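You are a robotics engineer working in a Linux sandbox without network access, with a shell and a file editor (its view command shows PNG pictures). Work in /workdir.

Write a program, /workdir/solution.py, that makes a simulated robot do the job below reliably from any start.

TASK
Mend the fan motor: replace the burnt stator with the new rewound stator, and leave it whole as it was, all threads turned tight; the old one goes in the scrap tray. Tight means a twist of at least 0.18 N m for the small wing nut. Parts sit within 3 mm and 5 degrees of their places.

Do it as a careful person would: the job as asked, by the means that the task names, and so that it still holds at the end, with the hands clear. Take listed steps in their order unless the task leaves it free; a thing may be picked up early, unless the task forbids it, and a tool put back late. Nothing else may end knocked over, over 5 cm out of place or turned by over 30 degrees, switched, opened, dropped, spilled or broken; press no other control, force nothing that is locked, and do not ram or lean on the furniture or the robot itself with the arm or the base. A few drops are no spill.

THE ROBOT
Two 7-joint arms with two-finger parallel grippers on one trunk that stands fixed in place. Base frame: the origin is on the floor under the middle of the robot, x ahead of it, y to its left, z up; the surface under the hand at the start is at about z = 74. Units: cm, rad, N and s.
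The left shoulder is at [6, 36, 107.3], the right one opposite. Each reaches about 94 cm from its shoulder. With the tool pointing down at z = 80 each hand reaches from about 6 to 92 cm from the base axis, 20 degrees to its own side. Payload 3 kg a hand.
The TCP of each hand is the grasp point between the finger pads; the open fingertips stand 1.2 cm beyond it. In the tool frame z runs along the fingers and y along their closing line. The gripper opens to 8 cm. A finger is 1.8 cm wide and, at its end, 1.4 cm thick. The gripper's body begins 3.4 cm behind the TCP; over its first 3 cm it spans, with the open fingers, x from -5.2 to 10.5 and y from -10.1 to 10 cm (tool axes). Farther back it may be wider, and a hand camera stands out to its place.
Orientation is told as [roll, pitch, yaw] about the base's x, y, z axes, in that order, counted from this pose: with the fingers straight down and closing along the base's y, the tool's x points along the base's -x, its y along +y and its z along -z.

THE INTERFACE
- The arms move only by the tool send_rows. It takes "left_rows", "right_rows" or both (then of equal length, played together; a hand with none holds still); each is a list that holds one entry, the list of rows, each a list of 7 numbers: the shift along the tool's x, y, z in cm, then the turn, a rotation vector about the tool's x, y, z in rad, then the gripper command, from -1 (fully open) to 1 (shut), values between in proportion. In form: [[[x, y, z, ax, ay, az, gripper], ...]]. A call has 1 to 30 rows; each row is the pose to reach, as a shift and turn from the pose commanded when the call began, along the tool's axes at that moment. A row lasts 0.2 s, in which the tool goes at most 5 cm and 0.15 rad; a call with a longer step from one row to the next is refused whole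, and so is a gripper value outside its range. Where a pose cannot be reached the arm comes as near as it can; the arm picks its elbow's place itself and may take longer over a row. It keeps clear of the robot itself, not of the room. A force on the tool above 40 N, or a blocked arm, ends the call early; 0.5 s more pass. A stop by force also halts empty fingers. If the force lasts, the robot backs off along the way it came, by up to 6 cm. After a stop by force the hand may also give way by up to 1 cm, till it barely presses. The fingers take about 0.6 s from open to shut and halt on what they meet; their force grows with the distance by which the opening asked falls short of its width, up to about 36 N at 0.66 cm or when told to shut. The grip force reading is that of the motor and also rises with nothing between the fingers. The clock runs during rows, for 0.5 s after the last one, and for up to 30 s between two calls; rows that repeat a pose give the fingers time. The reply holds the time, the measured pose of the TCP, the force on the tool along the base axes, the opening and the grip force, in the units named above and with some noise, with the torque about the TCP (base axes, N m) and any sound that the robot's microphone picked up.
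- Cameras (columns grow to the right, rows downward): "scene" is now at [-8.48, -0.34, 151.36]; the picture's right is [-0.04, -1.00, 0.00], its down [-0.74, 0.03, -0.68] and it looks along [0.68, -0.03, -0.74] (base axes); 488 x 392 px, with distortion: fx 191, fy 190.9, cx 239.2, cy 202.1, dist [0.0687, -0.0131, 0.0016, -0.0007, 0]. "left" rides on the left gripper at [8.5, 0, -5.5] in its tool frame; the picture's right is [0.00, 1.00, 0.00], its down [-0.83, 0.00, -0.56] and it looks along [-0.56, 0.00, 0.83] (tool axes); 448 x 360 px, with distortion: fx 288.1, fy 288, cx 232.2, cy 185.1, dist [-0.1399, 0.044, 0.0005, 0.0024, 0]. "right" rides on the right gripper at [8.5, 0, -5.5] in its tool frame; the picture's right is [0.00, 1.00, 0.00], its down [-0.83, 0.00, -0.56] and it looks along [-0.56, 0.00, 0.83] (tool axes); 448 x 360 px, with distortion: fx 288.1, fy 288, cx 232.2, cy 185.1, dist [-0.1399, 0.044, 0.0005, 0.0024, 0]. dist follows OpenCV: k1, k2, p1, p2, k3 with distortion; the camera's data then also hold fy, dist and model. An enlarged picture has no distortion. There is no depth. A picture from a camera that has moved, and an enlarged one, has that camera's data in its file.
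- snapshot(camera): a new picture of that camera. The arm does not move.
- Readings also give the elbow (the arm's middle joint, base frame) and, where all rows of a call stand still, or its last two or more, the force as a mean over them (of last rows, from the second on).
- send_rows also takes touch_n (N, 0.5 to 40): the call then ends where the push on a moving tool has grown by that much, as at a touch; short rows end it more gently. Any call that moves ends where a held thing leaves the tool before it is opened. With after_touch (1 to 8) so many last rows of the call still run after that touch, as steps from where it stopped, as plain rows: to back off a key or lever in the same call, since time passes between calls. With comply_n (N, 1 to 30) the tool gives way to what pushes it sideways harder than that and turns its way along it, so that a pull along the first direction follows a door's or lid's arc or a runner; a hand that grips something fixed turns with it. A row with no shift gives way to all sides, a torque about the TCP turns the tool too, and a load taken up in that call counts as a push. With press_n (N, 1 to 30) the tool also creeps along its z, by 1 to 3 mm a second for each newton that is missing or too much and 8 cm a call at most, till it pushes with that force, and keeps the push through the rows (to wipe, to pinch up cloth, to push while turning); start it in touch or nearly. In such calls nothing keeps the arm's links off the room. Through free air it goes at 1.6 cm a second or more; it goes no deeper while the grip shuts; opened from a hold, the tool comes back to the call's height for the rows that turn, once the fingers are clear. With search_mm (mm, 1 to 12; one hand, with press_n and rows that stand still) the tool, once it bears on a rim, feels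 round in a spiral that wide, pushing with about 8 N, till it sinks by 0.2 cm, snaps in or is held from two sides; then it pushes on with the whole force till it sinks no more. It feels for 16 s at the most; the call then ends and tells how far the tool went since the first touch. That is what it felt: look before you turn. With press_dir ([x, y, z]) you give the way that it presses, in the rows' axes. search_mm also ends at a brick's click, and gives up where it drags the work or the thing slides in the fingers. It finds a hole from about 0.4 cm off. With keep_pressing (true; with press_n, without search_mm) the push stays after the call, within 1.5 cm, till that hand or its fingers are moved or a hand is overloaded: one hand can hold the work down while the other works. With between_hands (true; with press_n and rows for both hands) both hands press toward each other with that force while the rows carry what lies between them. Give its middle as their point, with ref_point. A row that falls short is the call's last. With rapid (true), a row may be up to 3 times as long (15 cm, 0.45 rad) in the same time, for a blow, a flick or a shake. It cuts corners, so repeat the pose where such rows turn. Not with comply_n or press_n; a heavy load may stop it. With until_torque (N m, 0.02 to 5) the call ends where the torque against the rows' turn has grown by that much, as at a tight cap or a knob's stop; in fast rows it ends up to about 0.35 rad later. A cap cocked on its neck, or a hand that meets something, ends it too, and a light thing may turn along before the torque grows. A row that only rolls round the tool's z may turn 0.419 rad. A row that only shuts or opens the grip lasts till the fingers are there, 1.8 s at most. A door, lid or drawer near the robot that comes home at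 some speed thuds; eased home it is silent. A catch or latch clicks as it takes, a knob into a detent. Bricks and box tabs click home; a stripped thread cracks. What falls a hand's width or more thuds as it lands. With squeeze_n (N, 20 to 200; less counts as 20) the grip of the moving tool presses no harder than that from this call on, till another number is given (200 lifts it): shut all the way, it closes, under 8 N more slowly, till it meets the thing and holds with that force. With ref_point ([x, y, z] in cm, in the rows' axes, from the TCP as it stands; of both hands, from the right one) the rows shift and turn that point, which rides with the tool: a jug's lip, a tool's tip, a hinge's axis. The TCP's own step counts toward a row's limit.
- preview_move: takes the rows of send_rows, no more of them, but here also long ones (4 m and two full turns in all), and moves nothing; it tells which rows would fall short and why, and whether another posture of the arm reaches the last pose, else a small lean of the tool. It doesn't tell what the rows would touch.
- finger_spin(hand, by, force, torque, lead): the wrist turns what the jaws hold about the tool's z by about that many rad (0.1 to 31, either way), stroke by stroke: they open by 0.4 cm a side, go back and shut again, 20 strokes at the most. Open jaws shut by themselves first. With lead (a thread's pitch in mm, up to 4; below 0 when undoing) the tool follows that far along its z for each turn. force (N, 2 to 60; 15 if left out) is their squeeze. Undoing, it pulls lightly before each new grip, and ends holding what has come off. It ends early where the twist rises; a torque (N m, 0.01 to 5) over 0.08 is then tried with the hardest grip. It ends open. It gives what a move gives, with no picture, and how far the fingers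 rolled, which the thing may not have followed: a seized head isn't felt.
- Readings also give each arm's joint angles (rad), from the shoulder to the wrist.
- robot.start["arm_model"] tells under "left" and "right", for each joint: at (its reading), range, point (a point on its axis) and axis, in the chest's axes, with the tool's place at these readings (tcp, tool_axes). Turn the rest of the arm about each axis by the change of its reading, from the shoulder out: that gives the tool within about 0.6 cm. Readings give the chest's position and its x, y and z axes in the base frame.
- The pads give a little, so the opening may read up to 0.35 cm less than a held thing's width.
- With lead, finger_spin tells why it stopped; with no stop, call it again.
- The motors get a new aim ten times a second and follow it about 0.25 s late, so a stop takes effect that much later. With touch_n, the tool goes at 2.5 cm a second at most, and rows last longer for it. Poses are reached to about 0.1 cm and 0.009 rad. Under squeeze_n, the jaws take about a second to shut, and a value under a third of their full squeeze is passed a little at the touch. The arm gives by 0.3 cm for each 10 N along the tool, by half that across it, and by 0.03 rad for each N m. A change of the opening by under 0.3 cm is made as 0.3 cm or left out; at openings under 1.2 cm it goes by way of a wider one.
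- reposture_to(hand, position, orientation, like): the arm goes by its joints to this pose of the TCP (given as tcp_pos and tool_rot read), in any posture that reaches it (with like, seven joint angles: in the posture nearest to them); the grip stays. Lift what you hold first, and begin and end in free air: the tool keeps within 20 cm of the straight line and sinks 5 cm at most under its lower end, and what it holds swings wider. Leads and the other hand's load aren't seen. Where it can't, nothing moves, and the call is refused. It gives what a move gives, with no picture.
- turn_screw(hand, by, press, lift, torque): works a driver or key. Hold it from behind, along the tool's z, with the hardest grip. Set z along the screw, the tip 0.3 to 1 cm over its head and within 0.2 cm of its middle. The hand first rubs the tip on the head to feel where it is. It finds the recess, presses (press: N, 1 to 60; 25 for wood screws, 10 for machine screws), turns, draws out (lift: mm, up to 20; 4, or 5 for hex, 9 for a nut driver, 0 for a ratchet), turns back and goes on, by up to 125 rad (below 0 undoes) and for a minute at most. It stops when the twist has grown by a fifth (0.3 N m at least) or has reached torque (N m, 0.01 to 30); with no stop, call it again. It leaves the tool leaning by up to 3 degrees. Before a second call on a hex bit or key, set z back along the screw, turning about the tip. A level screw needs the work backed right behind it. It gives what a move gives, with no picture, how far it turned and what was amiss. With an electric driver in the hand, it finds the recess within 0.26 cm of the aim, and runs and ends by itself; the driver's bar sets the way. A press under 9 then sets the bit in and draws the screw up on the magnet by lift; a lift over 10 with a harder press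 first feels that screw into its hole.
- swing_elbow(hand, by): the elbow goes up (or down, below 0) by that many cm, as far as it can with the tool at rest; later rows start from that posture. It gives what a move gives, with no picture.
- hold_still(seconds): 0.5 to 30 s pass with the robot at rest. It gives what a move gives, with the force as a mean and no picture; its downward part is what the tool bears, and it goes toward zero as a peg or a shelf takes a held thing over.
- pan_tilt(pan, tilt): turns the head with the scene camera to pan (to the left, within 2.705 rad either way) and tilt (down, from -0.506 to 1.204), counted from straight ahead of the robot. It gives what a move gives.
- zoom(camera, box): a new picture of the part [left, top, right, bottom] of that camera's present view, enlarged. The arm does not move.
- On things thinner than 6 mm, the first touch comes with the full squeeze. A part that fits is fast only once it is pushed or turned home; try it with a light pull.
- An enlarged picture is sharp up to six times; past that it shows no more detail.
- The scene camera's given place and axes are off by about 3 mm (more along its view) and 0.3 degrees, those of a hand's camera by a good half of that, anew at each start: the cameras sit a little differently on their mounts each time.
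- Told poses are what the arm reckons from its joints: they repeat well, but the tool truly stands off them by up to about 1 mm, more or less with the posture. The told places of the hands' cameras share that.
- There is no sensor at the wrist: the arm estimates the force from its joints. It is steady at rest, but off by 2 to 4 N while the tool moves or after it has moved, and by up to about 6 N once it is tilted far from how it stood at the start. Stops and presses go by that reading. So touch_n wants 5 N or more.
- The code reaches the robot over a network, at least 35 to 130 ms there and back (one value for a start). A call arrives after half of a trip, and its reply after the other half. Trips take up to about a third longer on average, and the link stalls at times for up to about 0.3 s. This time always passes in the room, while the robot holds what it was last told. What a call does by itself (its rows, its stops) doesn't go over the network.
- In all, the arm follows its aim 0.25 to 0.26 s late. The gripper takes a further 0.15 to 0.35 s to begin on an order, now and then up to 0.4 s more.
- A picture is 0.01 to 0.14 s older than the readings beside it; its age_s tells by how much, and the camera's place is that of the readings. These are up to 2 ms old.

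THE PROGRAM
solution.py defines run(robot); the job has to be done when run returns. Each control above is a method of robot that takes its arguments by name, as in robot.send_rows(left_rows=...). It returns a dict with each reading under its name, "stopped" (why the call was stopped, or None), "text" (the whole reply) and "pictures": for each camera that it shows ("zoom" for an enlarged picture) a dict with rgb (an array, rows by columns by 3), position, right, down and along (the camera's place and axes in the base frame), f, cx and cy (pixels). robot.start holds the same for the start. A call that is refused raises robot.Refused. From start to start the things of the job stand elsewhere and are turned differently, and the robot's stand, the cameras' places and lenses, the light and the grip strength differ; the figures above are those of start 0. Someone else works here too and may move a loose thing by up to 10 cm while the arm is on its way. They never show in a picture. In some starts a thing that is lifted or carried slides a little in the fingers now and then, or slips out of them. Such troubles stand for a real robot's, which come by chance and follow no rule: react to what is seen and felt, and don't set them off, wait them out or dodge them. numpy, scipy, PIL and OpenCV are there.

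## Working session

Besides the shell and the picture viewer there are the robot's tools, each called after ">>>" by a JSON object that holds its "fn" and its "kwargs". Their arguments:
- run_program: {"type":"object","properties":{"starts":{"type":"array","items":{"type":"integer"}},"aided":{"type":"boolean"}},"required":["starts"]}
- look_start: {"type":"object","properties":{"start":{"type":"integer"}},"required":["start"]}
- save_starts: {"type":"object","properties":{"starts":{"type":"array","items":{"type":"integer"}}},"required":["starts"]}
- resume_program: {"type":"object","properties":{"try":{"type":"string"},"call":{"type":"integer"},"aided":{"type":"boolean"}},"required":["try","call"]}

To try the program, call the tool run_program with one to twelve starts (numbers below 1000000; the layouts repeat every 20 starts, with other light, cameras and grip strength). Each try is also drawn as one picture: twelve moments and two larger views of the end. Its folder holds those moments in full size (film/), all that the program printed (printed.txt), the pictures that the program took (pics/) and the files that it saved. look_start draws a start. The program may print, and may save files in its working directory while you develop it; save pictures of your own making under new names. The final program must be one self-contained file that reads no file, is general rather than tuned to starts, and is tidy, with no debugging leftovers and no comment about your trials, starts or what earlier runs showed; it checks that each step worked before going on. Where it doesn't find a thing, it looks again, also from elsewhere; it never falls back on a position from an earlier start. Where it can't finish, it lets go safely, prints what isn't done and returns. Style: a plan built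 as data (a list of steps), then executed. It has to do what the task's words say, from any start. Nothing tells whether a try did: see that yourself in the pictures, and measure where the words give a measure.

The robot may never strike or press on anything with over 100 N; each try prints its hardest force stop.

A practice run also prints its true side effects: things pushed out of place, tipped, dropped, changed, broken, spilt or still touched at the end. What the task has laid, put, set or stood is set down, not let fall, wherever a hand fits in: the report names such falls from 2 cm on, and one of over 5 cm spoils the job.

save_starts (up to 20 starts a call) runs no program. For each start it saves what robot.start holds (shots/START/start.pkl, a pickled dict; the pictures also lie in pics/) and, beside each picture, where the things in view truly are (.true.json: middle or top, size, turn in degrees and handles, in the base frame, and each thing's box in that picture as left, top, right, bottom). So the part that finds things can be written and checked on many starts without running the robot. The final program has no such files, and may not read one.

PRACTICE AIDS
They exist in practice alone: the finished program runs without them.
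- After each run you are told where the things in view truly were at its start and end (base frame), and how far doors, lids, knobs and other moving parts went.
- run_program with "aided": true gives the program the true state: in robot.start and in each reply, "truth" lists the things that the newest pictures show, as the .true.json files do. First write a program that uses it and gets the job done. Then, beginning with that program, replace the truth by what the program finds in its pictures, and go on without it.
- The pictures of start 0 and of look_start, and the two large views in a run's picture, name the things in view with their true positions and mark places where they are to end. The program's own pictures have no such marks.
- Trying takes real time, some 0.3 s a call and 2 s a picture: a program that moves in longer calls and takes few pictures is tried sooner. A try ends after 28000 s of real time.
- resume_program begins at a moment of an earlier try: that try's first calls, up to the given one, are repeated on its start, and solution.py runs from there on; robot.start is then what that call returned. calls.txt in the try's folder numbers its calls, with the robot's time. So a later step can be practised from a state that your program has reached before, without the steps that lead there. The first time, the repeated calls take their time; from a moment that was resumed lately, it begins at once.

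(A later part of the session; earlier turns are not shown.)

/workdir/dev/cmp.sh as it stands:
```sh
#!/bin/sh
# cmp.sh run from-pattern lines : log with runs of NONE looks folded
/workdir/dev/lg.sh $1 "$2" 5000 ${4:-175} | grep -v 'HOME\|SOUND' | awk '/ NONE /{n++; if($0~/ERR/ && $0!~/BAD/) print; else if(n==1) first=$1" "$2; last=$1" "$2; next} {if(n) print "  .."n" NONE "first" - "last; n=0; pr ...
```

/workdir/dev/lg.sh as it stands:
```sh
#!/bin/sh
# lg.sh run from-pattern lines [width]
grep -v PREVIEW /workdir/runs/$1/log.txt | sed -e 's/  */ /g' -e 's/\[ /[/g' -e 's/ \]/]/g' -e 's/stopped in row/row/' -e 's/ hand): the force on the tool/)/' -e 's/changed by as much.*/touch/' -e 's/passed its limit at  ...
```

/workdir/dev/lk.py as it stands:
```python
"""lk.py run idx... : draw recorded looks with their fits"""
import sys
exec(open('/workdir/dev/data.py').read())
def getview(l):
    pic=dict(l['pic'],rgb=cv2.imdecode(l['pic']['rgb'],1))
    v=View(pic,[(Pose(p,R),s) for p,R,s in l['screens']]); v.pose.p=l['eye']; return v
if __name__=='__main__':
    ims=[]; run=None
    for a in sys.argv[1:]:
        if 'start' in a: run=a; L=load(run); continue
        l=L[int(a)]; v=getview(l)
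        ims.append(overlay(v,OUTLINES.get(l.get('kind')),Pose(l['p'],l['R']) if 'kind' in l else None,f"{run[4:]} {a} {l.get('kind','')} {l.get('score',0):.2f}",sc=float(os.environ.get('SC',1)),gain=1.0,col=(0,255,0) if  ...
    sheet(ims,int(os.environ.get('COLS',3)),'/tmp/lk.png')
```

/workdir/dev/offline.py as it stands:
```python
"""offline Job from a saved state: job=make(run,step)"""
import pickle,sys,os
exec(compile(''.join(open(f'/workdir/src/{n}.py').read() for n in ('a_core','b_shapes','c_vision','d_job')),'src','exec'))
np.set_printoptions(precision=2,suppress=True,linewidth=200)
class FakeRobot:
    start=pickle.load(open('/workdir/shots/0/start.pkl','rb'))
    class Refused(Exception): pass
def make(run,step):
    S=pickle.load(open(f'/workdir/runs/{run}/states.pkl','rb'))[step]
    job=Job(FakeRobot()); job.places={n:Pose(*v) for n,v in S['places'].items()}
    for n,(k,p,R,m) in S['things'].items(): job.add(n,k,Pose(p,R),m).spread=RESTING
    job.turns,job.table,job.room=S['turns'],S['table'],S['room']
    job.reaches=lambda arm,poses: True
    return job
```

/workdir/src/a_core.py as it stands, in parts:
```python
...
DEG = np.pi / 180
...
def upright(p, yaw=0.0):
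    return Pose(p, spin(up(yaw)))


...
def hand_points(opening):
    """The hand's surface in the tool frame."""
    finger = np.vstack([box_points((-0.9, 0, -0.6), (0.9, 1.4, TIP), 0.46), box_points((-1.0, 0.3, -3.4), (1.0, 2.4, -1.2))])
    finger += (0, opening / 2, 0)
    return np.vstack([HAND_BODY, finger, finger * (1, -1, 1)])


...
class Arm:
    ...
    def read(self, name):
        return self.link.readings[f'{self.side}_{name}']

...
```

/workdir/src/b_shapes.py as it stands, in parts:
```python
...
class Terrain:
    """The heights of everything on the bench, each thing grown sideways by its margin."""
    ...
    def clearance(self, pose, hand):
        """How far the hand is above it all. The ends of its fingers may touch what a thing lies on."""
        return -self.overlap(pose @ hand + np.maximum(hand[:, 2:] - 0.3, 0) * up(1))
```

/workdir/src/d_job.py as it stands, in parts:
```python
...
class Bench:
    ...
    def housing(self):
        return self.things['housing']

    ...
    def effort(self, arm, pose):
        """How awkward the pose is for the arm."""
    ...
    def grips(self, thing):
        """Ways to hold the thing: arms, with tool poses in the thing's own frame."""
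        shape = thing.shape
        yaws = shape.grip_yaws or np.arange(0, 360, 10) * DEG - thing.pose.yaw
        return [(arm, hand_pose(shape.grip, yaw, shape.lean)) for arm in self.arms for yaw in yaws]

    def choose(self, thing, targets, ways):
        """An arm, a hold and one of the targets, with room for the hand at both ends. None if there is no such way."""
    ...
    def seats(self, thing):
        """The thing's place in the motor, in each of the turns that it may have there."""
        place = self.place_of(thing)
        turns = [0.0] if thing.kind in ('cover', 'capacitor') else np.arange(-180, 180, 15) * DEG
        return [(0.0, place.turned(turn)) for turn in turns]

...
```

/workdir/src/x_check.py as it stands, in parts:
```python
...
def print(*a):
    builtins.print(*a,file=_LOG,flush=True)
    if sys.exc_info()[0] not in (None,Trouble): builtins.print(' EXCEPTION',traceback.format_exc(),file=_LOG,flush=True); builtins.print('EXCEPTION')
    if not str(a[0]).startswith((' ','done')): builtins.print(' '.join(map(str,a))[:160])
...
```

View /workdir/runs/039_start62/film.png

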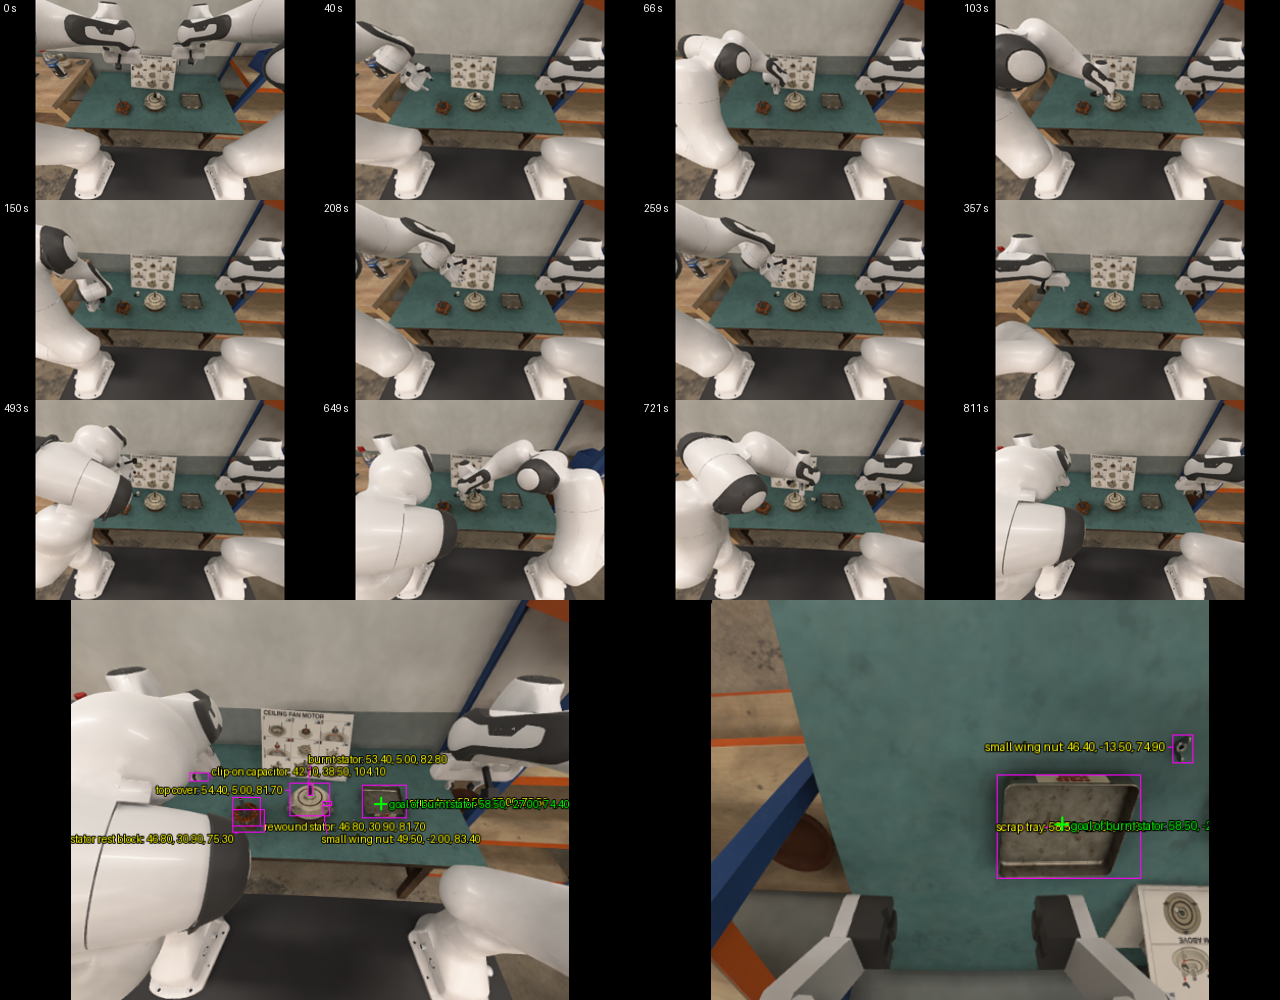

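```bash
cd /workdir && grep -E 'HOME left|upright|INJECTED' runs/039_start62/log.txt | sed 's/  */ /g' | cut -c1-110 | uniq | head -30; echo; cat runs/03[89]*/log.txt | grep HOME | sed -e 's/[][]/ /g' | awk '{d=($3>0?$3:-$3); if(d>0.75||$4>-0.4||$4<-0.9) n++; t++} END{print n,t}'; for f in runs/03[89]*/log.txt; do grep HOME $f | sed -e 's/[][]/ /g' | awk -v f=$f '{d=($3>0?$3:-$3); if(d>0.75||$4>-0.4||$4<-0.9) {n++; l=$0}} END{if(n) print f,n,l}' | sed 's/  */ /g'; done; grep -E 'PREVIEW|choose' runs/039_start66/log.txt | tail -14 | cut -c1-160
```

```text
 HOME left [-0.01 -0.62 -0.1 2.74 -0.07 1.02 -0.06]
 HOME left [-0.02 -0.62 -0.1 2.74 -0.07 1.02 -0.07]
 HOME left [-0.02 -0.62 -0.1 2.75 -0.06 1.02 -0.07]
 INJECTED second nut az 93 r 8.6 way -1 z 11.5
 HOME left [ 0.47 -0.72 -0.56 2.72 -0.4 1.09 0.21]
 upright second nut left p=[56.41 15.85 75.54] yaw -103 lean -20 open 2.5 0.7s
 upright second nut left p=[56.41 15.65 75.63] yaw -101 lean -20 open 2.5 0.5s
 upright second nut left p=[46.4 48.2 75.58] yaw -0 lean -15 open 2.8 0.0s
 INJECTED second nut az 89 r 6.5 way 1 z 14.7
 HOME left [ 2.15 0.89 -2.33 2.7 0.65 1.22 -0.65]
 upright second nut right p=[53.84 11.07 83.96] yaw 76 lean 0 open 2.5 0.2s
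 upright second nut right p=[53.42 11.08 84.05] yaw 78 lean 0 open 2.5 0.2s
 upright second nut right p=[ 43.6 -19. 75.56] yaw -0 lean 0 open 2.8 0.0s
 INJECTED capacitor az 244 r 6.6 way -1 z 15.5
 upright capacitor left p=[ 59.41 -10.03 75.64] yaw -101 lean 0 open 3.9 0.3s
 upright capacitor left p=[ 59.5 -10.12 75.38] yaw -99 lean 0 open 3.9 0.2s
 upright capacitor left p=[66. 25.8 78.95] yaw -90 lean 60 open 4.1 0.0s
 HOME left [ 2.22 0.83 -2.39 2.7 0.57 1.18 -0.59]

35 283
runs/038_start53/log.txt 3 HOME left 0.88 -0.99 -0.89 2.69 -0.75 1.31 0.52 
runs/038_start56/log.txt 4 HOME left 0.78 -0.9 -0.82 2.7 -0.66 1.23 0.44 
runs/038_start59/log.txt 7 HOME left -0.85 -0.8 0.7 2.72 0.53 1.15 -0.55 
runs/038_start80/log.txt 3 HOME left 0.79 -0.92 -0.83 2.7 -0.67 1.25 0.45 
runs/038_start81/log.txt 6 HOME left 1.97 1.05 -2.21 2.68 0.8 1.36 -0.8 
runs/038_start83/log.txt 1 HOME right -0.76 -0.74 0.61 2.72 0.45 1.11 -0.5 
runs/039_start60/log.txt 3 HOME right 2.31 0.78 -2.46 2.71 0.51 1.14 -0.55 
runs/039_start61/log.txt 1 HOME left 0.76 -0.89 -0.81 2.7 -0.65 1.23 0.43 
runs/039_start62/log.txt 2 HOME left 2.22 0.83 -2.39 2.7 0.57 1.18 -0.59 
runs/039_start66/log.txt 1 HOME right -2.16 1.1 2.17 2.67 -0.83 1.4 0.59 
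runs/039_start67/log.txt 4 HOME right -2.13 1.14 2.17 2.67 -0.86 1.44 0.62 
   choose second nut NO WAY
   choose second nut NO WAY
   choose second nut NO WAY
   choose second nut NO WAY
   choose second nut NO WAY
   choose second nut NO WAY
   choose second nut right yaw 89 -> [ -9.83 -18.97  73.96] yaw 89 0.1s
   choose second nut right yaw 0 -> [-4.09  6.87 82.46] yaw -14 0.0s
   choose second nut right yaw -0 -> [ -9.83 -18.97  73.96] yaw 30 0.1s
   choose second nut right yaw 29 -> [-4.09  6.87 82.46] yaw -14 0.0s
   choose second nut NO WAY
   choose second nut right yaw 16 -> [-4.09  6.87 82.46] yaw -14 0.1s
   choose second nut right yaw 15 -> [ -9.83 -18.97  73.96] yaw 15 0.1s
   choose capacitor left yaw -1 -> [ 0.    0.   84.16] yaw -119 0.0s
```

```bash
cd /workdir && cat > /tmp/t5.py <<'E'
exec(open('/workdir/dev/offline.py').read())
job=make('039_start66',11); th=job.things['second nut']; C=job.housing.pose.p
print(C,{n:(t.pose.p-C).round(0).tolist() for n,t in job.things.items() if not t.mounted})
th.pose=upright((46.4,-19,74.03),90*DEG)
print(job.choose(th,job.seats(th),job.grips(th)))
for arm,hold in job.grips(th):
    pose=th.pose@hold; print(arm.side,round(pose.yaw/DEG),job.effort(arm,pose),[(n,round(o,1)) for n,t in job.things.items() if t is not th and (o:=Terrain({t:0.2},job.table-1).clearance(pose,hand_points(4.6)))<0.5])
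E
python /tmp/t5.py; dev/cmp.sh 039_start66 'az 337' 70 | tail -18 | cut -c1-150;  dev/cmp.sh 039_start66 'no hand has room to move' 22 | cut -c1-150;
```

```text
[53.43 -0.03 73.96] {'leaflet': [18.0, 1.0, 0.0], 'capacitor': [-10.0, 37.0, 0.0], 'second nut': [7.0, 17.0, 0.0], 'tray': [5.0, -32.0, -0.0], 'rewound stator': [-8.0, 20.0, 0.0], 'lump 0': [7.0, 31.0, 0.0], 'lump 1': [26.0, 59.0, 0.0], 'lump 2': [26.0, -58.0, 0.0], 'lump 3': [30.0, 59.0, 0.0], 'lump 4': [31.0, -59.0, 0.0], 'lump 5': [11.0, 34.0, 0.0], 'lump 6': [11.0, 28.0, 0.0], 'lump 7': [2.0, 28.0, 0.0], 'lump 8': [35.0, -60.0, 0.0], 'lump 9': [34.0, 60.0, 0.0]}
None
left 180 inf [('third nut', -0.7)]
left 0 2.324162314652778 [('third nut', -0.7)]
right 180 inf [('third nut', -0.7)]
right 0 1.5104173570563035 [('third nut', -0.7)]
 upright second nut right p=[46.4 -19. 75.17] yaw 90 lean 0 open 2.8 0.0s
 1276.7 r touch_n=6 p=[46.39 -18.98 75.23] yaw=90.1 F=[1.2 -0.3 -0.1] w=1.28 row 13 (right) touch
 #252 1280.8 r spot nut ok 0.65 p=[46.38 -19.07 73.99] yaw 90 tilt 1.9 d=[-0.02 -0.47 0.03] w=8.0 ERR [-0.02 0.03 -0.01] yaw 0.9 tt 0
 FOUND second nut rel=[-7.04 -19.04 0.03] r=20.3 tilt 0 mounted False
 choose second nut NO WAY
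 upright second nut right p=[46.38 -19.07 75.24] yaw 90 lean 0 open 2.5 0.2s
 #253 1285.2 r nut ok 0.56 p=[46.39 -19.09 74.03] yaw 90 tilt 0.3 d=[0.01 -0.02 0.04] w=4.6 ERR [-0.01 0.01 0.03] yaw 0.8 tt 0
 upright second nut right p=[46.39 -19.09 75.28] yaw 90 lean 0 open 2.5 0.2s
 1294.9 r touch_n=6 p=[46.42 -19.06 75.23] yaw=89.9 F=[0.1 -0.2 -1.2] w=2.5 row 14 (right) touch
 ODD second nut tilt 0 lean 0 askew 0 line [0. 1. 0.] w=1.28
 #254 1298.5 r nut ok 0.48 p=[46.45 -19.07 77.05] yaw 89 tilt 0.4 d=[0.03 0.01 -0.02] w=1.28 ERR [0.05 0.03 0.05] yaw -0.2 tt 0
 upright second nut right p=[46.4 -19. 75.18] yaw 90 lean 0 open 2.8 0.0s
 1303.4 r touch_n=6 p=[46.44 -18.94 75.25] yaw=89.9 F=[-0.2 -1.1 -1.2] w=1.28 row 13 (right) touch
 #256 1307.8 r spot nut ok 0.65 p=[46.36 -18.94 73.97] yaw 89 tilt 1.5 d=[-0.04 -0.34 0.02] w=8.0 ERR [0.06 0.06 -0.03] yaw -0.1 tt 0
 FOUND second nut rel=[-7.07 -18.91 0.02] r=20.2 tilt 0 mounted False
 choose second nut NO WAY
 upright second nut right p=[46.36 -18.94 75.22] yaw 89 lean 0 open 2.5 0.2s
 #257 1312.2 r nut ok 0.54 p=[46.35 -18.99 74.05] yaw 90 tilt 0.3 d=[-0.01 -0.04 0.07] w=4.6 ERR [0.05 0.01 0.05] yaw 0.5 tt 0
drop second nut: no hand has room to move the second nut
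 choose second nut NO WAY
 upright second nut right p=[46.44 -18.88 75.23] yaw 89 lean 0 open 2.5 0.2s
 #263 1340.9 r nut ok 0.58 p=[46.45 -18.92 74.04] yaw 89 tilt 0.4 d=[0.01 -0.04 0.06] w=4.6 ERR [0.05 -0.02 0.04] yaw 0.3 tt 0
 upright second nut right p=[46.45 -18.92 75.29] yaw 89 lean 0 open 2.5 0.2s
 1350.1 r touch_n=6 p=[46.45 -18.88 75.25] yaw=89.3 F=[-0.6 -1.4 0.1] w=2.5 row 14 (right) touch
 ODD second nut tilt 0 lean 0 askew 0 line [0. 1. 0.] w=1.28
 #264 1353.7 r nut ok 0.48 p=[46.51 -19.03 77.13] yaw 89 tilt 0.6 d=[0.02 -0.03 0.03] w=1.28 ERR [0.01 -0.03 0.1] yaw 0.3 tt 0
 upright second nut right p=[46.4 -19. 75.16] yaw 90 lean 0 open 2.8 0.0s
 1358.3 r touch_n=6 p=[46.49 -19.02 75.25] yaw=90.3 F=[-1.2 -1.2 -1.3] w=1.28 row 12 (right) LIMIT 40 N
drop second nut: the right arm stopped: row 12 (right) LIMIT 40 N
 choose second nut right yaw 89 -> [-9.83 -18.97 73.96] yaw 89 0.1s
 #265 1361.9 r nut ok 0.46 p=[43.66 -18.97 75.48] yaw 89 tilt 1.1 d=[-0.01 0.01 -0.01] w=1.28 ERR [0.06 0.03 0.08] yaw 0.4 tt 0
 #266 1361.9 r nut ok 0.49 p=[43.67 -19.05 75.54] yaw 90 tilt 1.4 d=[-0. -0.06 0.05] w=1.28 ERR [0.07 -0.05 0.14] yaw 0.5 tt 0
 1365.7 r touch_n=6 p=[43.59 -18.92 75.25] yaw=89.3 F=[-0.6 0.9 -1.] w=1.28 row 6 (right) touch
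 #267 1368.2 r nut ok 0.62 p=[43.56 -18.96 74.07] yaw 90 tilt 0.1 d=[-0.03 0.09 -0.05] w=4.58 ERR [-0.04 0.04 0.07] yaw 1.2 tt 0
 choose second nut right yaw 0 -> [-4.09 6.87 82.46] yaw -14 0.0s
 #268 1375.1 r nut ok 0.63 p=[43.55 -18.92 74.06] yaw 89 tilt 0.1 d=[-0.01 0.04 -0.01] w=4.58 ERR [-0.05 0.08 0.06] yaw 0.3 tt 0
 #269 1377.1 r nut ok 0.67 p=[43.57 -18.94 74.03] yaw 89 tilt 0.5 d=[0.03 -0.03 -0.03] w=4.58 ERR [-0.03 0.06 0.03] yaw 0.5 tt 0
 #270 1384.3 r nut ok 0.64 p=[43.65 -19.01 76.91] yaw 89 tilt 0.2 d=[0.1 0. -0.06] w=3.32 ERR [0.05 -0.01 -0.02] yaw -0.1 tt 0
 choose second nut right yaw -0 -> [-9.83 -18.97 73.96] yaw 30 0.1s
 #271 1387.0 r nut ok 0.68 p=[43.61 -18.94 75.5] yaw 118 tilt 0.3 d=[-0.02 -0.01 0.01] w=3.32 ERR [0.11 0.06 -0.] yaw -0.6 tt 0
```

```bash
cd /workdir && cat dev/ev2.py; SC=0.8 COLS=3 python dev/lk.py 039_start64 174 178 210 039_start63 56 57 58
```

```text
"""re-run recorded measures with the present vision code: ev2.py 'run glob' kinds [mode]"""
import sys,glob,time,collections
exec(open('/workdir/dev/lk.py').read().split("if __name__")[0])
np.set_printoptions(precision=2,suppress=True)
TN={'housing':['motor housing'],'capacitor':['clip-on capacitor'],'cover':['top cover'],'ring':['thrust ring'],'bearing':['upper bearing'],'stator':['burnt stator','rewound stator'],'tray':['scrap tray'],'leaflet':['motor leaflet'],'nut':['small wing nut'],'stud':['motor housing']}
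MID={'housing':(0,0,6.0),'stator':(0,0,5.85),'bearing':(0,0,.55),'ring':(0,0,.35),'cover':(0.93,0,2.5),'capacitor':(1.72,0,2.6),'nut':(0,0,.9),'tray':(0,0,1.5),'leaflet':(9.65,0,13.3),'stud':(0,0,0)}
def error(l,kind,pose):
    T=[t for t in l['truth'] or [] if t['name'] in TN[kind]]
    if not T or kind=='stud': return None
    c=pose@vec(*MID[kind]); t=min(T,key=lambda t:norm(vec(*t['centre'])-c))
    z=(t['centre'][2]+np.mean(t['foot_top_z']))/2
    yaw=(t['yaw']+(0 if kind in('nut','capacitor') else 90))*DEG
    dy=wrap(pose.yaw-yaw,0,OUTLINES[kind].period)/DEG if OUTLINES[kind].period and kind!='stator' else 0
    return c-(*t['centre'][:2],z),dy,t
def spread_of(d):
    return Spread(d['aside'],d['height'],d['tilt']/DEG,d['yaw']/DEG)
if __name__=='__main__':
    R=collections.defaultdict(list); kinds=sys.argv[2].split(',')
    for run in sorted(glob.glob('/workdir/runs/'+sys.argv[1])):
        run=os.path.basename(run)
        for k,l in enumerate(load(run)):
            if l['tag']!='measure' or (l['kind'] not in kinds and kinds!=['all']): continue
            kind=l['kind']; g=Pose(*l['args'][0]); sp=spread_of(l['args'][1]); v=getview(l)
            if kind=='stator': sp.yaw=30*DEG
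            if len(sys.argv)>3: exec(sys.argv[3])
            t0=time.process_time(); s,p=locate(v,OUTLINES[kind],g,sp); p=levelled(kind,p); dt=time.process_time()-t0
            e=error(l,kind,p)
            if e is None: R[kind].append((s,0,0,0,dt)); continue
            R[kind].append((s,norm(e[0][:2]),abs(e[0][2]),abs(e[1]),dt))
            if norm(e[0])>0.3 or abs(e[1])>3 or s<OUTLINES[kind].least+0.03: print(run,k,kind,f"{s:.2f} (was {l['score']:.2f})",e[0],f"yaw {e[1]:.1f} tt {e[2]['tilt']} aside {sp.aside} h {sp.height} {dt:.1f}s")
    for kind,r in R.items():
        r=np.array(r); print(kind,len(r),'score min/5%/med',np.percentile(r[:,0],[0,5,50]),'xy,z,yaw 50%',np.median(r[:,1:4],0),'95%',np.percentile(r[:,1:4],95,axis=0),f'time {r[:,4].mean():.2f} max {r[:,4].max():.1f}')
```

View /tmp/lk.png

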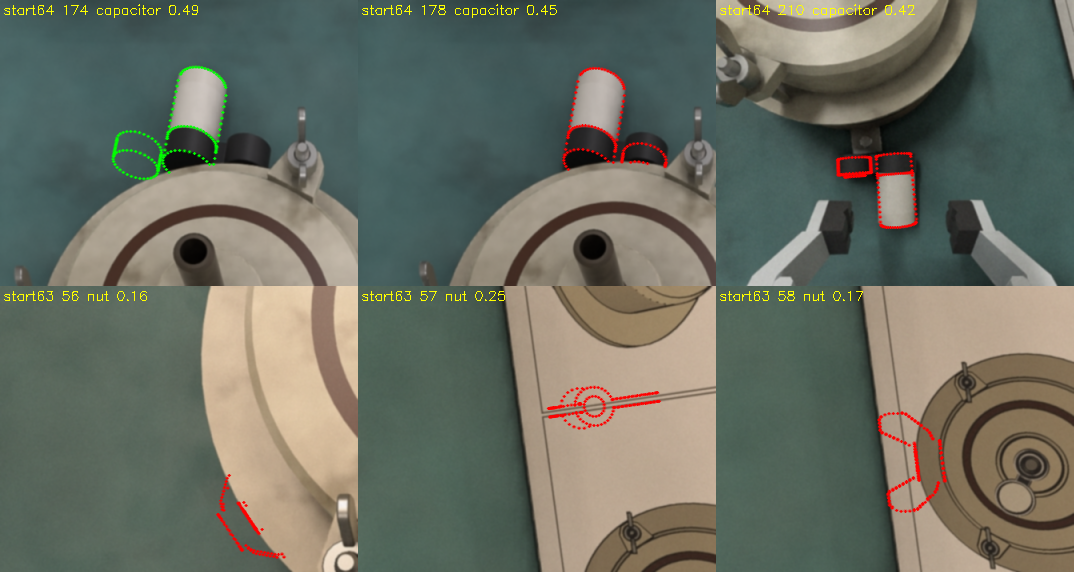

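```bash
cd /workdir && wc -l src/*.py && cat dev/build.sh && cat src/a_core.py
```

```text
   270 src/a_core.py
   101 src/b_shapes.py
   407 src/c_vision.py
   970 src/d_job.py
   161 src/x_check.py
   151 src/x_truth.py
  2060 total
#!/bin/sh
# build.sh final | check ['python line' ...]
cd /workdir
{ cat src/a_core.py; echo; echo; cat src/b_shapes.py; echo; echo; cat src/c_vision.py; echo; echo; cat src/d_job.py; } > solution.py
if [ "$1" = check ]; then cat src/x_check.py >> solution.py; shift; for l in "$@"; do echo "$l" >> solution.py; done; fi
python -m py_compile solution.py; python -m pyflakes solution.py 2>/dev/null | head
"""Mend the fan motor: strip it, swap the burnt stator for the rewound one, and build it up again.

Lengths are in cm and angles in rad. Poses are in the robot's base frame unless said otherwise.
"""
from dataclasses import dataclass
from itertools import product

import cv2
import numpy as np
from scipy.spatial.transform import Rotation

DEG = np.pi / 180
FINGERS_DOWN = np.diag([-1.0, 1.0, -1.0])


class Trouble(Exception):
    """A step did not work out and may be tried again."""


# ---------------------------------------------------------------- geometry

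def vec(*values):
    return np.array(values, float)


def up(height):
    return vec(0, 0, height)


def level(point):
    return point * vec(1, 1, 0)


def toward(angle):
    return vec(np.cos(angle), np.sin(angle), 0)


def wrap(angle, middle=0.0, period=2 * np.pi):
    """The angle, shifted by whole periods to lie nearest to middle."""
    return (angle - middle + period / 2) % period + middle - period / 2


def spin(rotvec):
    return Rotation.from_rotvec(rotvec).as_matrix()


def rotvec(matrix):
    return Rotation.from_matrix(matrix).as_rotvec()


def norm(vector):
    return np.linalg.norm(vector, axis=-1)


def first(option):
    return option[0]


class Pose:
    def __init__(self, p=(0, 0, 0), R=np.eye(3)):
        self.p, self.R = vec(*p), R

    def __matmul__(self, other):
        if isinstance(other, Pose):
            return Pose(self @ other.p, self.R @ other.R)
        return other @ self.R.T + self.p

    def inv(self):
        return Pose(-self.R.T @ self.p, self.R.T)

    def moved(self, shift):
        return Pose(self.p + shift, self.R)

    def turned(self, angle, pivot=None):
        """Turned about the vertical through the pivot."""
        pivot = self.p if pivot is None else pivot
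        return Pose(pivot + spin(up(angle)) @ (self.p - pivot), spin(up(angle)) @ self.R)

    def blend(self, other, share):
        return Pose(self.p + share * (other.p - self.p), spin(share * rotvec(other.R @ self.R.T)) @ self.R)

    def gap(self, other):
        return norm(other.p - self.p), norm(rotvec(other.R @ self.R.T))

    @property
    def yaw(self):
        return np.arctan2(-self.R[0, 1], self.R[1, 1])

    @property
    def tilt(self):
        return np.arccos(np.clip(self.R[2, 2], -1, 1))


def upright(p, yaw=0.0):
    return Pose(p, spin(up(yaw)))


def hand_pose(p, yaw=0.0, lean=0.0):
    """A tool pose with a level closing line. A lean above 0 brings the camera over the fingertips."""
    return Pose(p, spin(up(yaw)) @ FINGERS_DOWN @ spin((0, lean, 0)))


def box_points(low, high, spacing=0.5):
    """Points on the faces of a box."""
    axes = [np.linspace(a, b, int(abs(b - a) / spacing) + 2) for a, b in zip(low, high)]
    points = np.stack(np.meshgrid(*axes), -1).reshape(-1, 3)
    return points[(np.isclose(points, low) | np.isclose(points, high)).any(1)]


# ---------------------------------------------------------------- the arms

HAND_BODY = np.vstack([
    box_points((-1.9, -10.1, -5.0), (1.9, 10.1, -3.4)),
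    box_points((-2.4, -10.3, -7.5), (2.4, 10.3, -5.0)),
    box_points((-3.2, -10.4, -12.0), (3.2, 10.4, -7.5), 1.0),
    box_points((-5.2, -1.8, -8.2), (-2.0, 1.8, -4.5)),
    box_points((7.2, -1.8, -8.2), (10.5, 1.8, -4.8)),
    box_points((2.0, -1.0, -9.5), (7.2, 1.0, -6.5)),
    box_points((-4.4, -4.4, -24.0), (4.4, 4.4, -10.7), 1.0)])
GIVE = 0.045
TIP = 1.2


def hand_points(opening):
    """The hand's surface in the tool frame."""
    finger = np.vstack([box_points((-0.9, 0, -0.6), (0.9, 1.4, TIP), 0.46), box_points((-1.0, 0.3, -3.4), (1.0, 2.4, -1.2))])
    finger += (0, opening / 2, 0)
    return np.vstack([HAND_BODY, finger, finger * (1, -1, 1)])


def tip_depth(pose):
    """How far the lowest corner of a fingertip lies under the TCP."""
    return 0.9 * abs(pose.R[2, 0]) + TIP * abs(pose.R[2, 2])


class Link:
    """The robot, with its newest readings."""

    def __init__(self, robot):
        self.robot, self.readings = robot, robot.start

    def call(self, name, **arguments):
        try:
            reply = getattr(self.robot, name)(**arguments)
        except self.robot.Refused as refusal:
            raise Trouble(f'{name} was refused: {refusal}')
        if 'left_tcp_pos' in reply:
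            self.readings = reply
        return reply


class Arm:
    def __init__(self, link, side):
        self.link, self.side = link, side
        self.sign = 1 if side == 'left' else -1
        self.shoulder = vec(6, 36 * self.sign, 107.3)
        self.home = hand_pose((40, 40 * self.sign, 104))
        self.opening = 8.0
        self.load, self.hold, self.load_width = None, None, 0.0

    def read(self, name):
        return self.link.readings[f'{self.side}_{name}']

    @property
    def pose(self):
        return Pose(self.read('tcp_pos'), Rotation.from_euler('xyz', self.read('tool_rot')).as_matrix() @ FINGERS_DOWN)

    @property
    def width(self):
        return self.read('grip_width')

    @property
    def force(self):
        return vec(*self.read('wrist_force'))

    @property
    def twist(self):
        return self.read('ft_torque')[2]

    def yaw_of(self, pose):
        """The pose's yaw, counted the way round that the wrist can go."""
        return wrap(pose.yaw, -50 * DEG * self.sign)

    def route(self, start, goal, spacing=1.0, turn=5 * DEG):
        """Poses on the straight line from start to goal. The wrist keeps to its range, and is upright amid a long turn."""
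        yaw, swing = self.yaw_of(start), self.yaw_of(goal) - self.yaw_of(start)
        old, new = (rotvec(pose.turned(-pose.yaw).R @ FINGERS_DOWN) for pose in (start, goal))
        haste = max(abs(swing) / (120 * DEG), 1)
        bent = abs(swing) + norm(new - old) + (haste - 1) * (norm(old) + norm(new))
        shares = np.linspace(0, 1, int(max(norm(goal.p - start.p) / spacing, bent / turn)) + 2)
        leans = [spin(old * max(1 - haste * s, 0) + new * max(1 - haste * (1 - s), 0)) for s in shares]
        return [Pose(start.p + s * (goal.p - start.p), lean @ FINGERS_DOWN).turned(yaw + s * swing) for s, lean in zip(shares, leans)]

    def rows(self, poses):
        here, rows, turn = self.pose.inv(), [], np.zeros(3)
        for step in (here @ pose for pose in poses):
            short = rotvec(step.R)
            long = short * (1 - 2 * np.pi / max(norm(short), 1e-9))
            turn = short if norm(short - turn) <= norm(long - turn) else long
            rows.append([float(x) for x in (*step.p, *turn, 1 - self.opening / 4)])
        return {f'{self.side}_rows': [rows]}

    def reaches(self, goals):
        """Whether the arm can go through these poses, one after the other."""
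        poses = [self.pose]
        for goal in goals:
            poses += self.route(poses[-1], goal, 40, 70 * DEG)[1:]
        return 'every row is in reach' in self.link.call('preview_move', **self.rows(poses[1:31]))['text']

    def send(self, poses, **options):
        """One call of send_rows. Tells whether it ended at the touch or twist that was asked for."""
        stop = self.link.call('send_rows', **self.rows(poses), **options)['stopped']
        if self.load and abs(self.width - self.load_width) > 0.45:
            self.load_width = self.width
            raise Trouble(f'the {self.load.name} slipped in the fingers')
        if stop and not ('as was asked' in stop or 'search_mm' in options):
            raise Trouble(f'the {self.side} arm stopped: {stop[:100]}')
        return bool(stop)

    def follow(self, poses, step=4.0, turn=0.13, slack=1.2, **options):
        """Goes through the poses, in rows no longer than step. Tells whether a touch ended it."""
        rows, last = [], self.pose
        for pose in poses:
            far, bent = last.gap(pose)
            count = int(max(far / step, bent / turn)) + 1
            rows += [last.blend(pose, (k + 1) / count) for k in range(count)]
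            last = pose
        while rows:
            count = next((k for k, row in enumerate(rows) if k == 30 or self.pose.gap(row)[1] > 2.5), len(rows))
            batch, rows = rows[:count], rows[count:]
            if self.send(batch, **options):
                return True
            far, bent = self.pose.gap(batch[-1])
            if far > slack or bent > slack * 3.5 * DEG:
                raise Trouble(f'the {self.side} arm fell short by {far:.1f} cm and {bent / DEG:.0f} degrees')
        return False

    def go(self, pose, step=4.0, **options):
        return self.follow([pose], step, **options)

    def shift(self, by, step=2.0, **options):
        return self.go(self.pose.moved(by), step, **options)

    def settle(self, pose, within=0.04):
        """Works off what friction in the joints has left of a move."""
        for _ in range(4):
            far, bent = self.pose.gap(pose)
            if far < within and bent < 0.3 * DEG:
                return
            if self.go(pose, 1.0, touch_n=10):
                raise Trouble(f'the {self.side} hand met something')

    def ease(self):
        """Gives way till the hand no longer pushes or pulls."""
        if abs(self.force[2]) > 5:
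            self.shift(up(self.force[2] * GIVE), 0.4, slack=2.5)

    def take(self, thing):
        self.load, self.hold, self.load_width = thing, thing.pose.inv() @ self.pose, self.width

    def set_fingers(self, opening):
        self.opening = opening
        self.send([self.pose])

    def press(self, newtons, rows=6, **options):
        """Pushes straight down with that force."""
        down = [float(x) for x in self.pose.R.T @ up(-1)]
        self.send([self.pose] * rows, press_n=newtons, press_dir=down, **options)
```

```bash
cd /workdir && cat src/b_shapes.py
```

```text
# ---------------------------------------------------------------- the things

STUD_ANGLES = (0.0, 120 * DEG, 240 * DEG)
STUD_RADIUS = 8.0
STUD_TOP = 9.8
SHAFT_TOP = 11.7
CAN = 3.05
NUT_SEAT, NUT_FREE, PITCH, THREAD = 8.5, 9.1, 0.1, 6.0
LEAN = 45 * DEG


class Spread:
    """How far a thing may be from where it is expected: sideways, in height, in tilt and in yaw."""

    def __init__(self, aside, height, tilt, yaw):
        self.aside, self.height, self.tilt, self.yaw = aside, height, tilt * DEG, yaw * DEG


ROUGH, RESTING, FLAT = Spread(2.5, 2.0, 4, 15), Spread(1.0, 0.3, 3, 12), Spread(3.0, 0.1, 0.3, 90)
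HELD, SLID, SWUNG, SLIDING = Spread(0.6, 0.7, 8, 8), Spread(1.0, 2.4, 8, 8), Spread(1.2, 1.2, 35, 25), Spread(0.4, 2.0, 3, 0)
CREPT, SHIFTED, SPUN = Spread(2.0, 0.2, 1, 15), Spread(2.0, 0.2, 1, 0), Spread(1.1, 0.7, 1, 90)
SHAFT = Spread(0.8, 0.4, 0.5, 0)


@dataclass
class Shape:
    """The room a kind of thing takes, how it is held, and where it goes in the motor."""
    columns: list             # upright cylinders: x, y, radius, top
    grip: tuple = None        # the TCP's place on it
    grip_width: float = 0.0
    opening: float = 0.0      # of the fingers as they come down
    grip_yaws: tuple = None   # None where any will do
    lean: float = 0.0         # of the hand
    seat: float = 0.0         # its height in the motor
    entry: float = 0.0        # the height at which it comes free
    rests: tuple = (0,)       # tilts in degrees at which it may lie
    waist: tuple = None       # where it is taken when the usual grip will not do

    @property
    def radius(self):
        return max(np.hypot(x, y) + radius for x, y, radius, _ in self.columns)


def studs(radius, top):
    return [(*(STUD_RADIUS * toward(angle))[:2], radius, top) for angle in STUD_ANGLES]


SHAPES = {
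    'housing': Shape([(0, 0, 9.0, 5.2), (0, 0, 6.9, 6.6), (0, 9.6, 1.6, 1.2), (0, -9.6, 1.6, 1.2), *studs(0.3, STUD_TOP)]),
    'stator': Shape([(0, 0, 5.2, 3.5), (0, 0, 0.75, SHAFT_TOP)], (0, 0, 10.2), 1.5, 4.0, seat=3.0, entry=6.8, rests=(0, 18)),
    'bearing': Shape([(0, 0, 1.75, 1.1)], (0, 0, 1.58), 3.4, 5.2, lean=LEAN, seat=7.2, entry=14.7,
                     rests=(0, 90), waist=(0, 0, 0.55)),
    'ring': Shape([(0, 0, 1.5, 0.7)], (0, 0, 1.58), 2.9, 4.8, lean=LEAN, seat=8.3, entry=14.7,
                  rests=(0, 90), waist=(0, 0, 0.35)),
    'cover': Shape([(0, 0, 7.2, 3.5), (0, 0, 2.3, 5.0), *studs(1.0, 3.3)], (0, 0, 4.95), 4.55, 6.5, lean=LEAN, seat=5.2, entry=11.2),
    'capacitor': Shape([(0, 0, 1.2, 1.3), (CAN, 0, 1.45, 5.2)], (CAN, 0, 3.4), 2.7, 4.6, (0.0,), seat=10.2, entry=14.7,
                       rests=(0, 90, -90, 180), waist=(CAN, 0, 3.8)),
    'nut': Shape([(0, 0, 1.7, 1.8)], (0, 0, 2.0), 3.3, 4.6, (90 * DEG, -90 * DEG), seat=NUT_SEAT, entry=STUD_TOP,
                 rests=(0, 92, 118, 180), waist=(0, 0, 1.2)),
    'tray': Shape([(0, 0, 8, 0.4), *[(x, y, 2.0, 3.0) for x in np.arange(-6, 7, 2) for y in np.arange(-6.5, 7, 1.85) if max(abs(x), abs(y)) > 5.9]]),
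    'leaflet': Shape([(x + 1.5, y, 1.5, min(2 * x + 1.5, 26.5)) for x in np.arange(0, 18, 1.5) for y in range(-20, 21, 2)]),
    'block': Shape([(0, 0, 7.8, 2.6)]),
    'lump': Shape([(0, 0, 3.5, 2.6)]),
}


class Thing:
    def __init__(self, name, kind, pose, mounted=False):
        self.name, self.kind, self.shape = name, kind, SHAPES[kind]
        self.pose, self.spread, self.mounted = pose, ROUGH, mounted

    def underside(self):
        """Points all over the thing's footprint, in its own frame."""
        turn = np.array([toward(a) for a in np.arange(0, 2 * np.pi, 0.15)])
        return np.vstack([(x, y, 0) + r * turn for x, y, radius, _ in self.shape.columns for r in np.arange(radius, 0, -0.6)])


class Terrain:
    """The heights of everything on the bench, each thing grown sideways by its margin."""
    CELL, LOW, CELLS = 0.2, vec(-10, -100), (650, 1000)

    def __init__(self, margins, table):
        self.height = np.full(self.CELLS, table, np.float32)
        columns = [(thing.pose @ vec(x, y, top), radius + margin) for thing, margin in margins.items() for x, y, radius, top in thing.shape.columns]
        for top, radius in sorted(columns, key=lambda column: column[0][2]):
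            row, column = np.round((top[:2] - self.LOW) / self.CELL).astype(int)
            cv2.circle(self.height, (int(column), int(row)), round(radius / self.CELL), float(max(top[2], table)), -1)

    def under(self, points):
        cells = np.clip(np.round((points[..., :2] - self.LOW) / self.CELL).astype(int), 0, np.array(self.CELLS) - 1)
        return self.height[cells[..., 0], cells[..., 1]]

    def overlap(self, points):
        """How far the points would have to rise to be above it all."""
        return float((self.under(points) - points[..., 2]).max())

    def clearance(self, pose, hand):
        """How far the hand is above it all. The ends of its fingers may touch what a thing lies on."""
        return -self.overlap(pose @ hand + np.maximum(hand[:, 2:] - 0.3, 0) * up(1))
```

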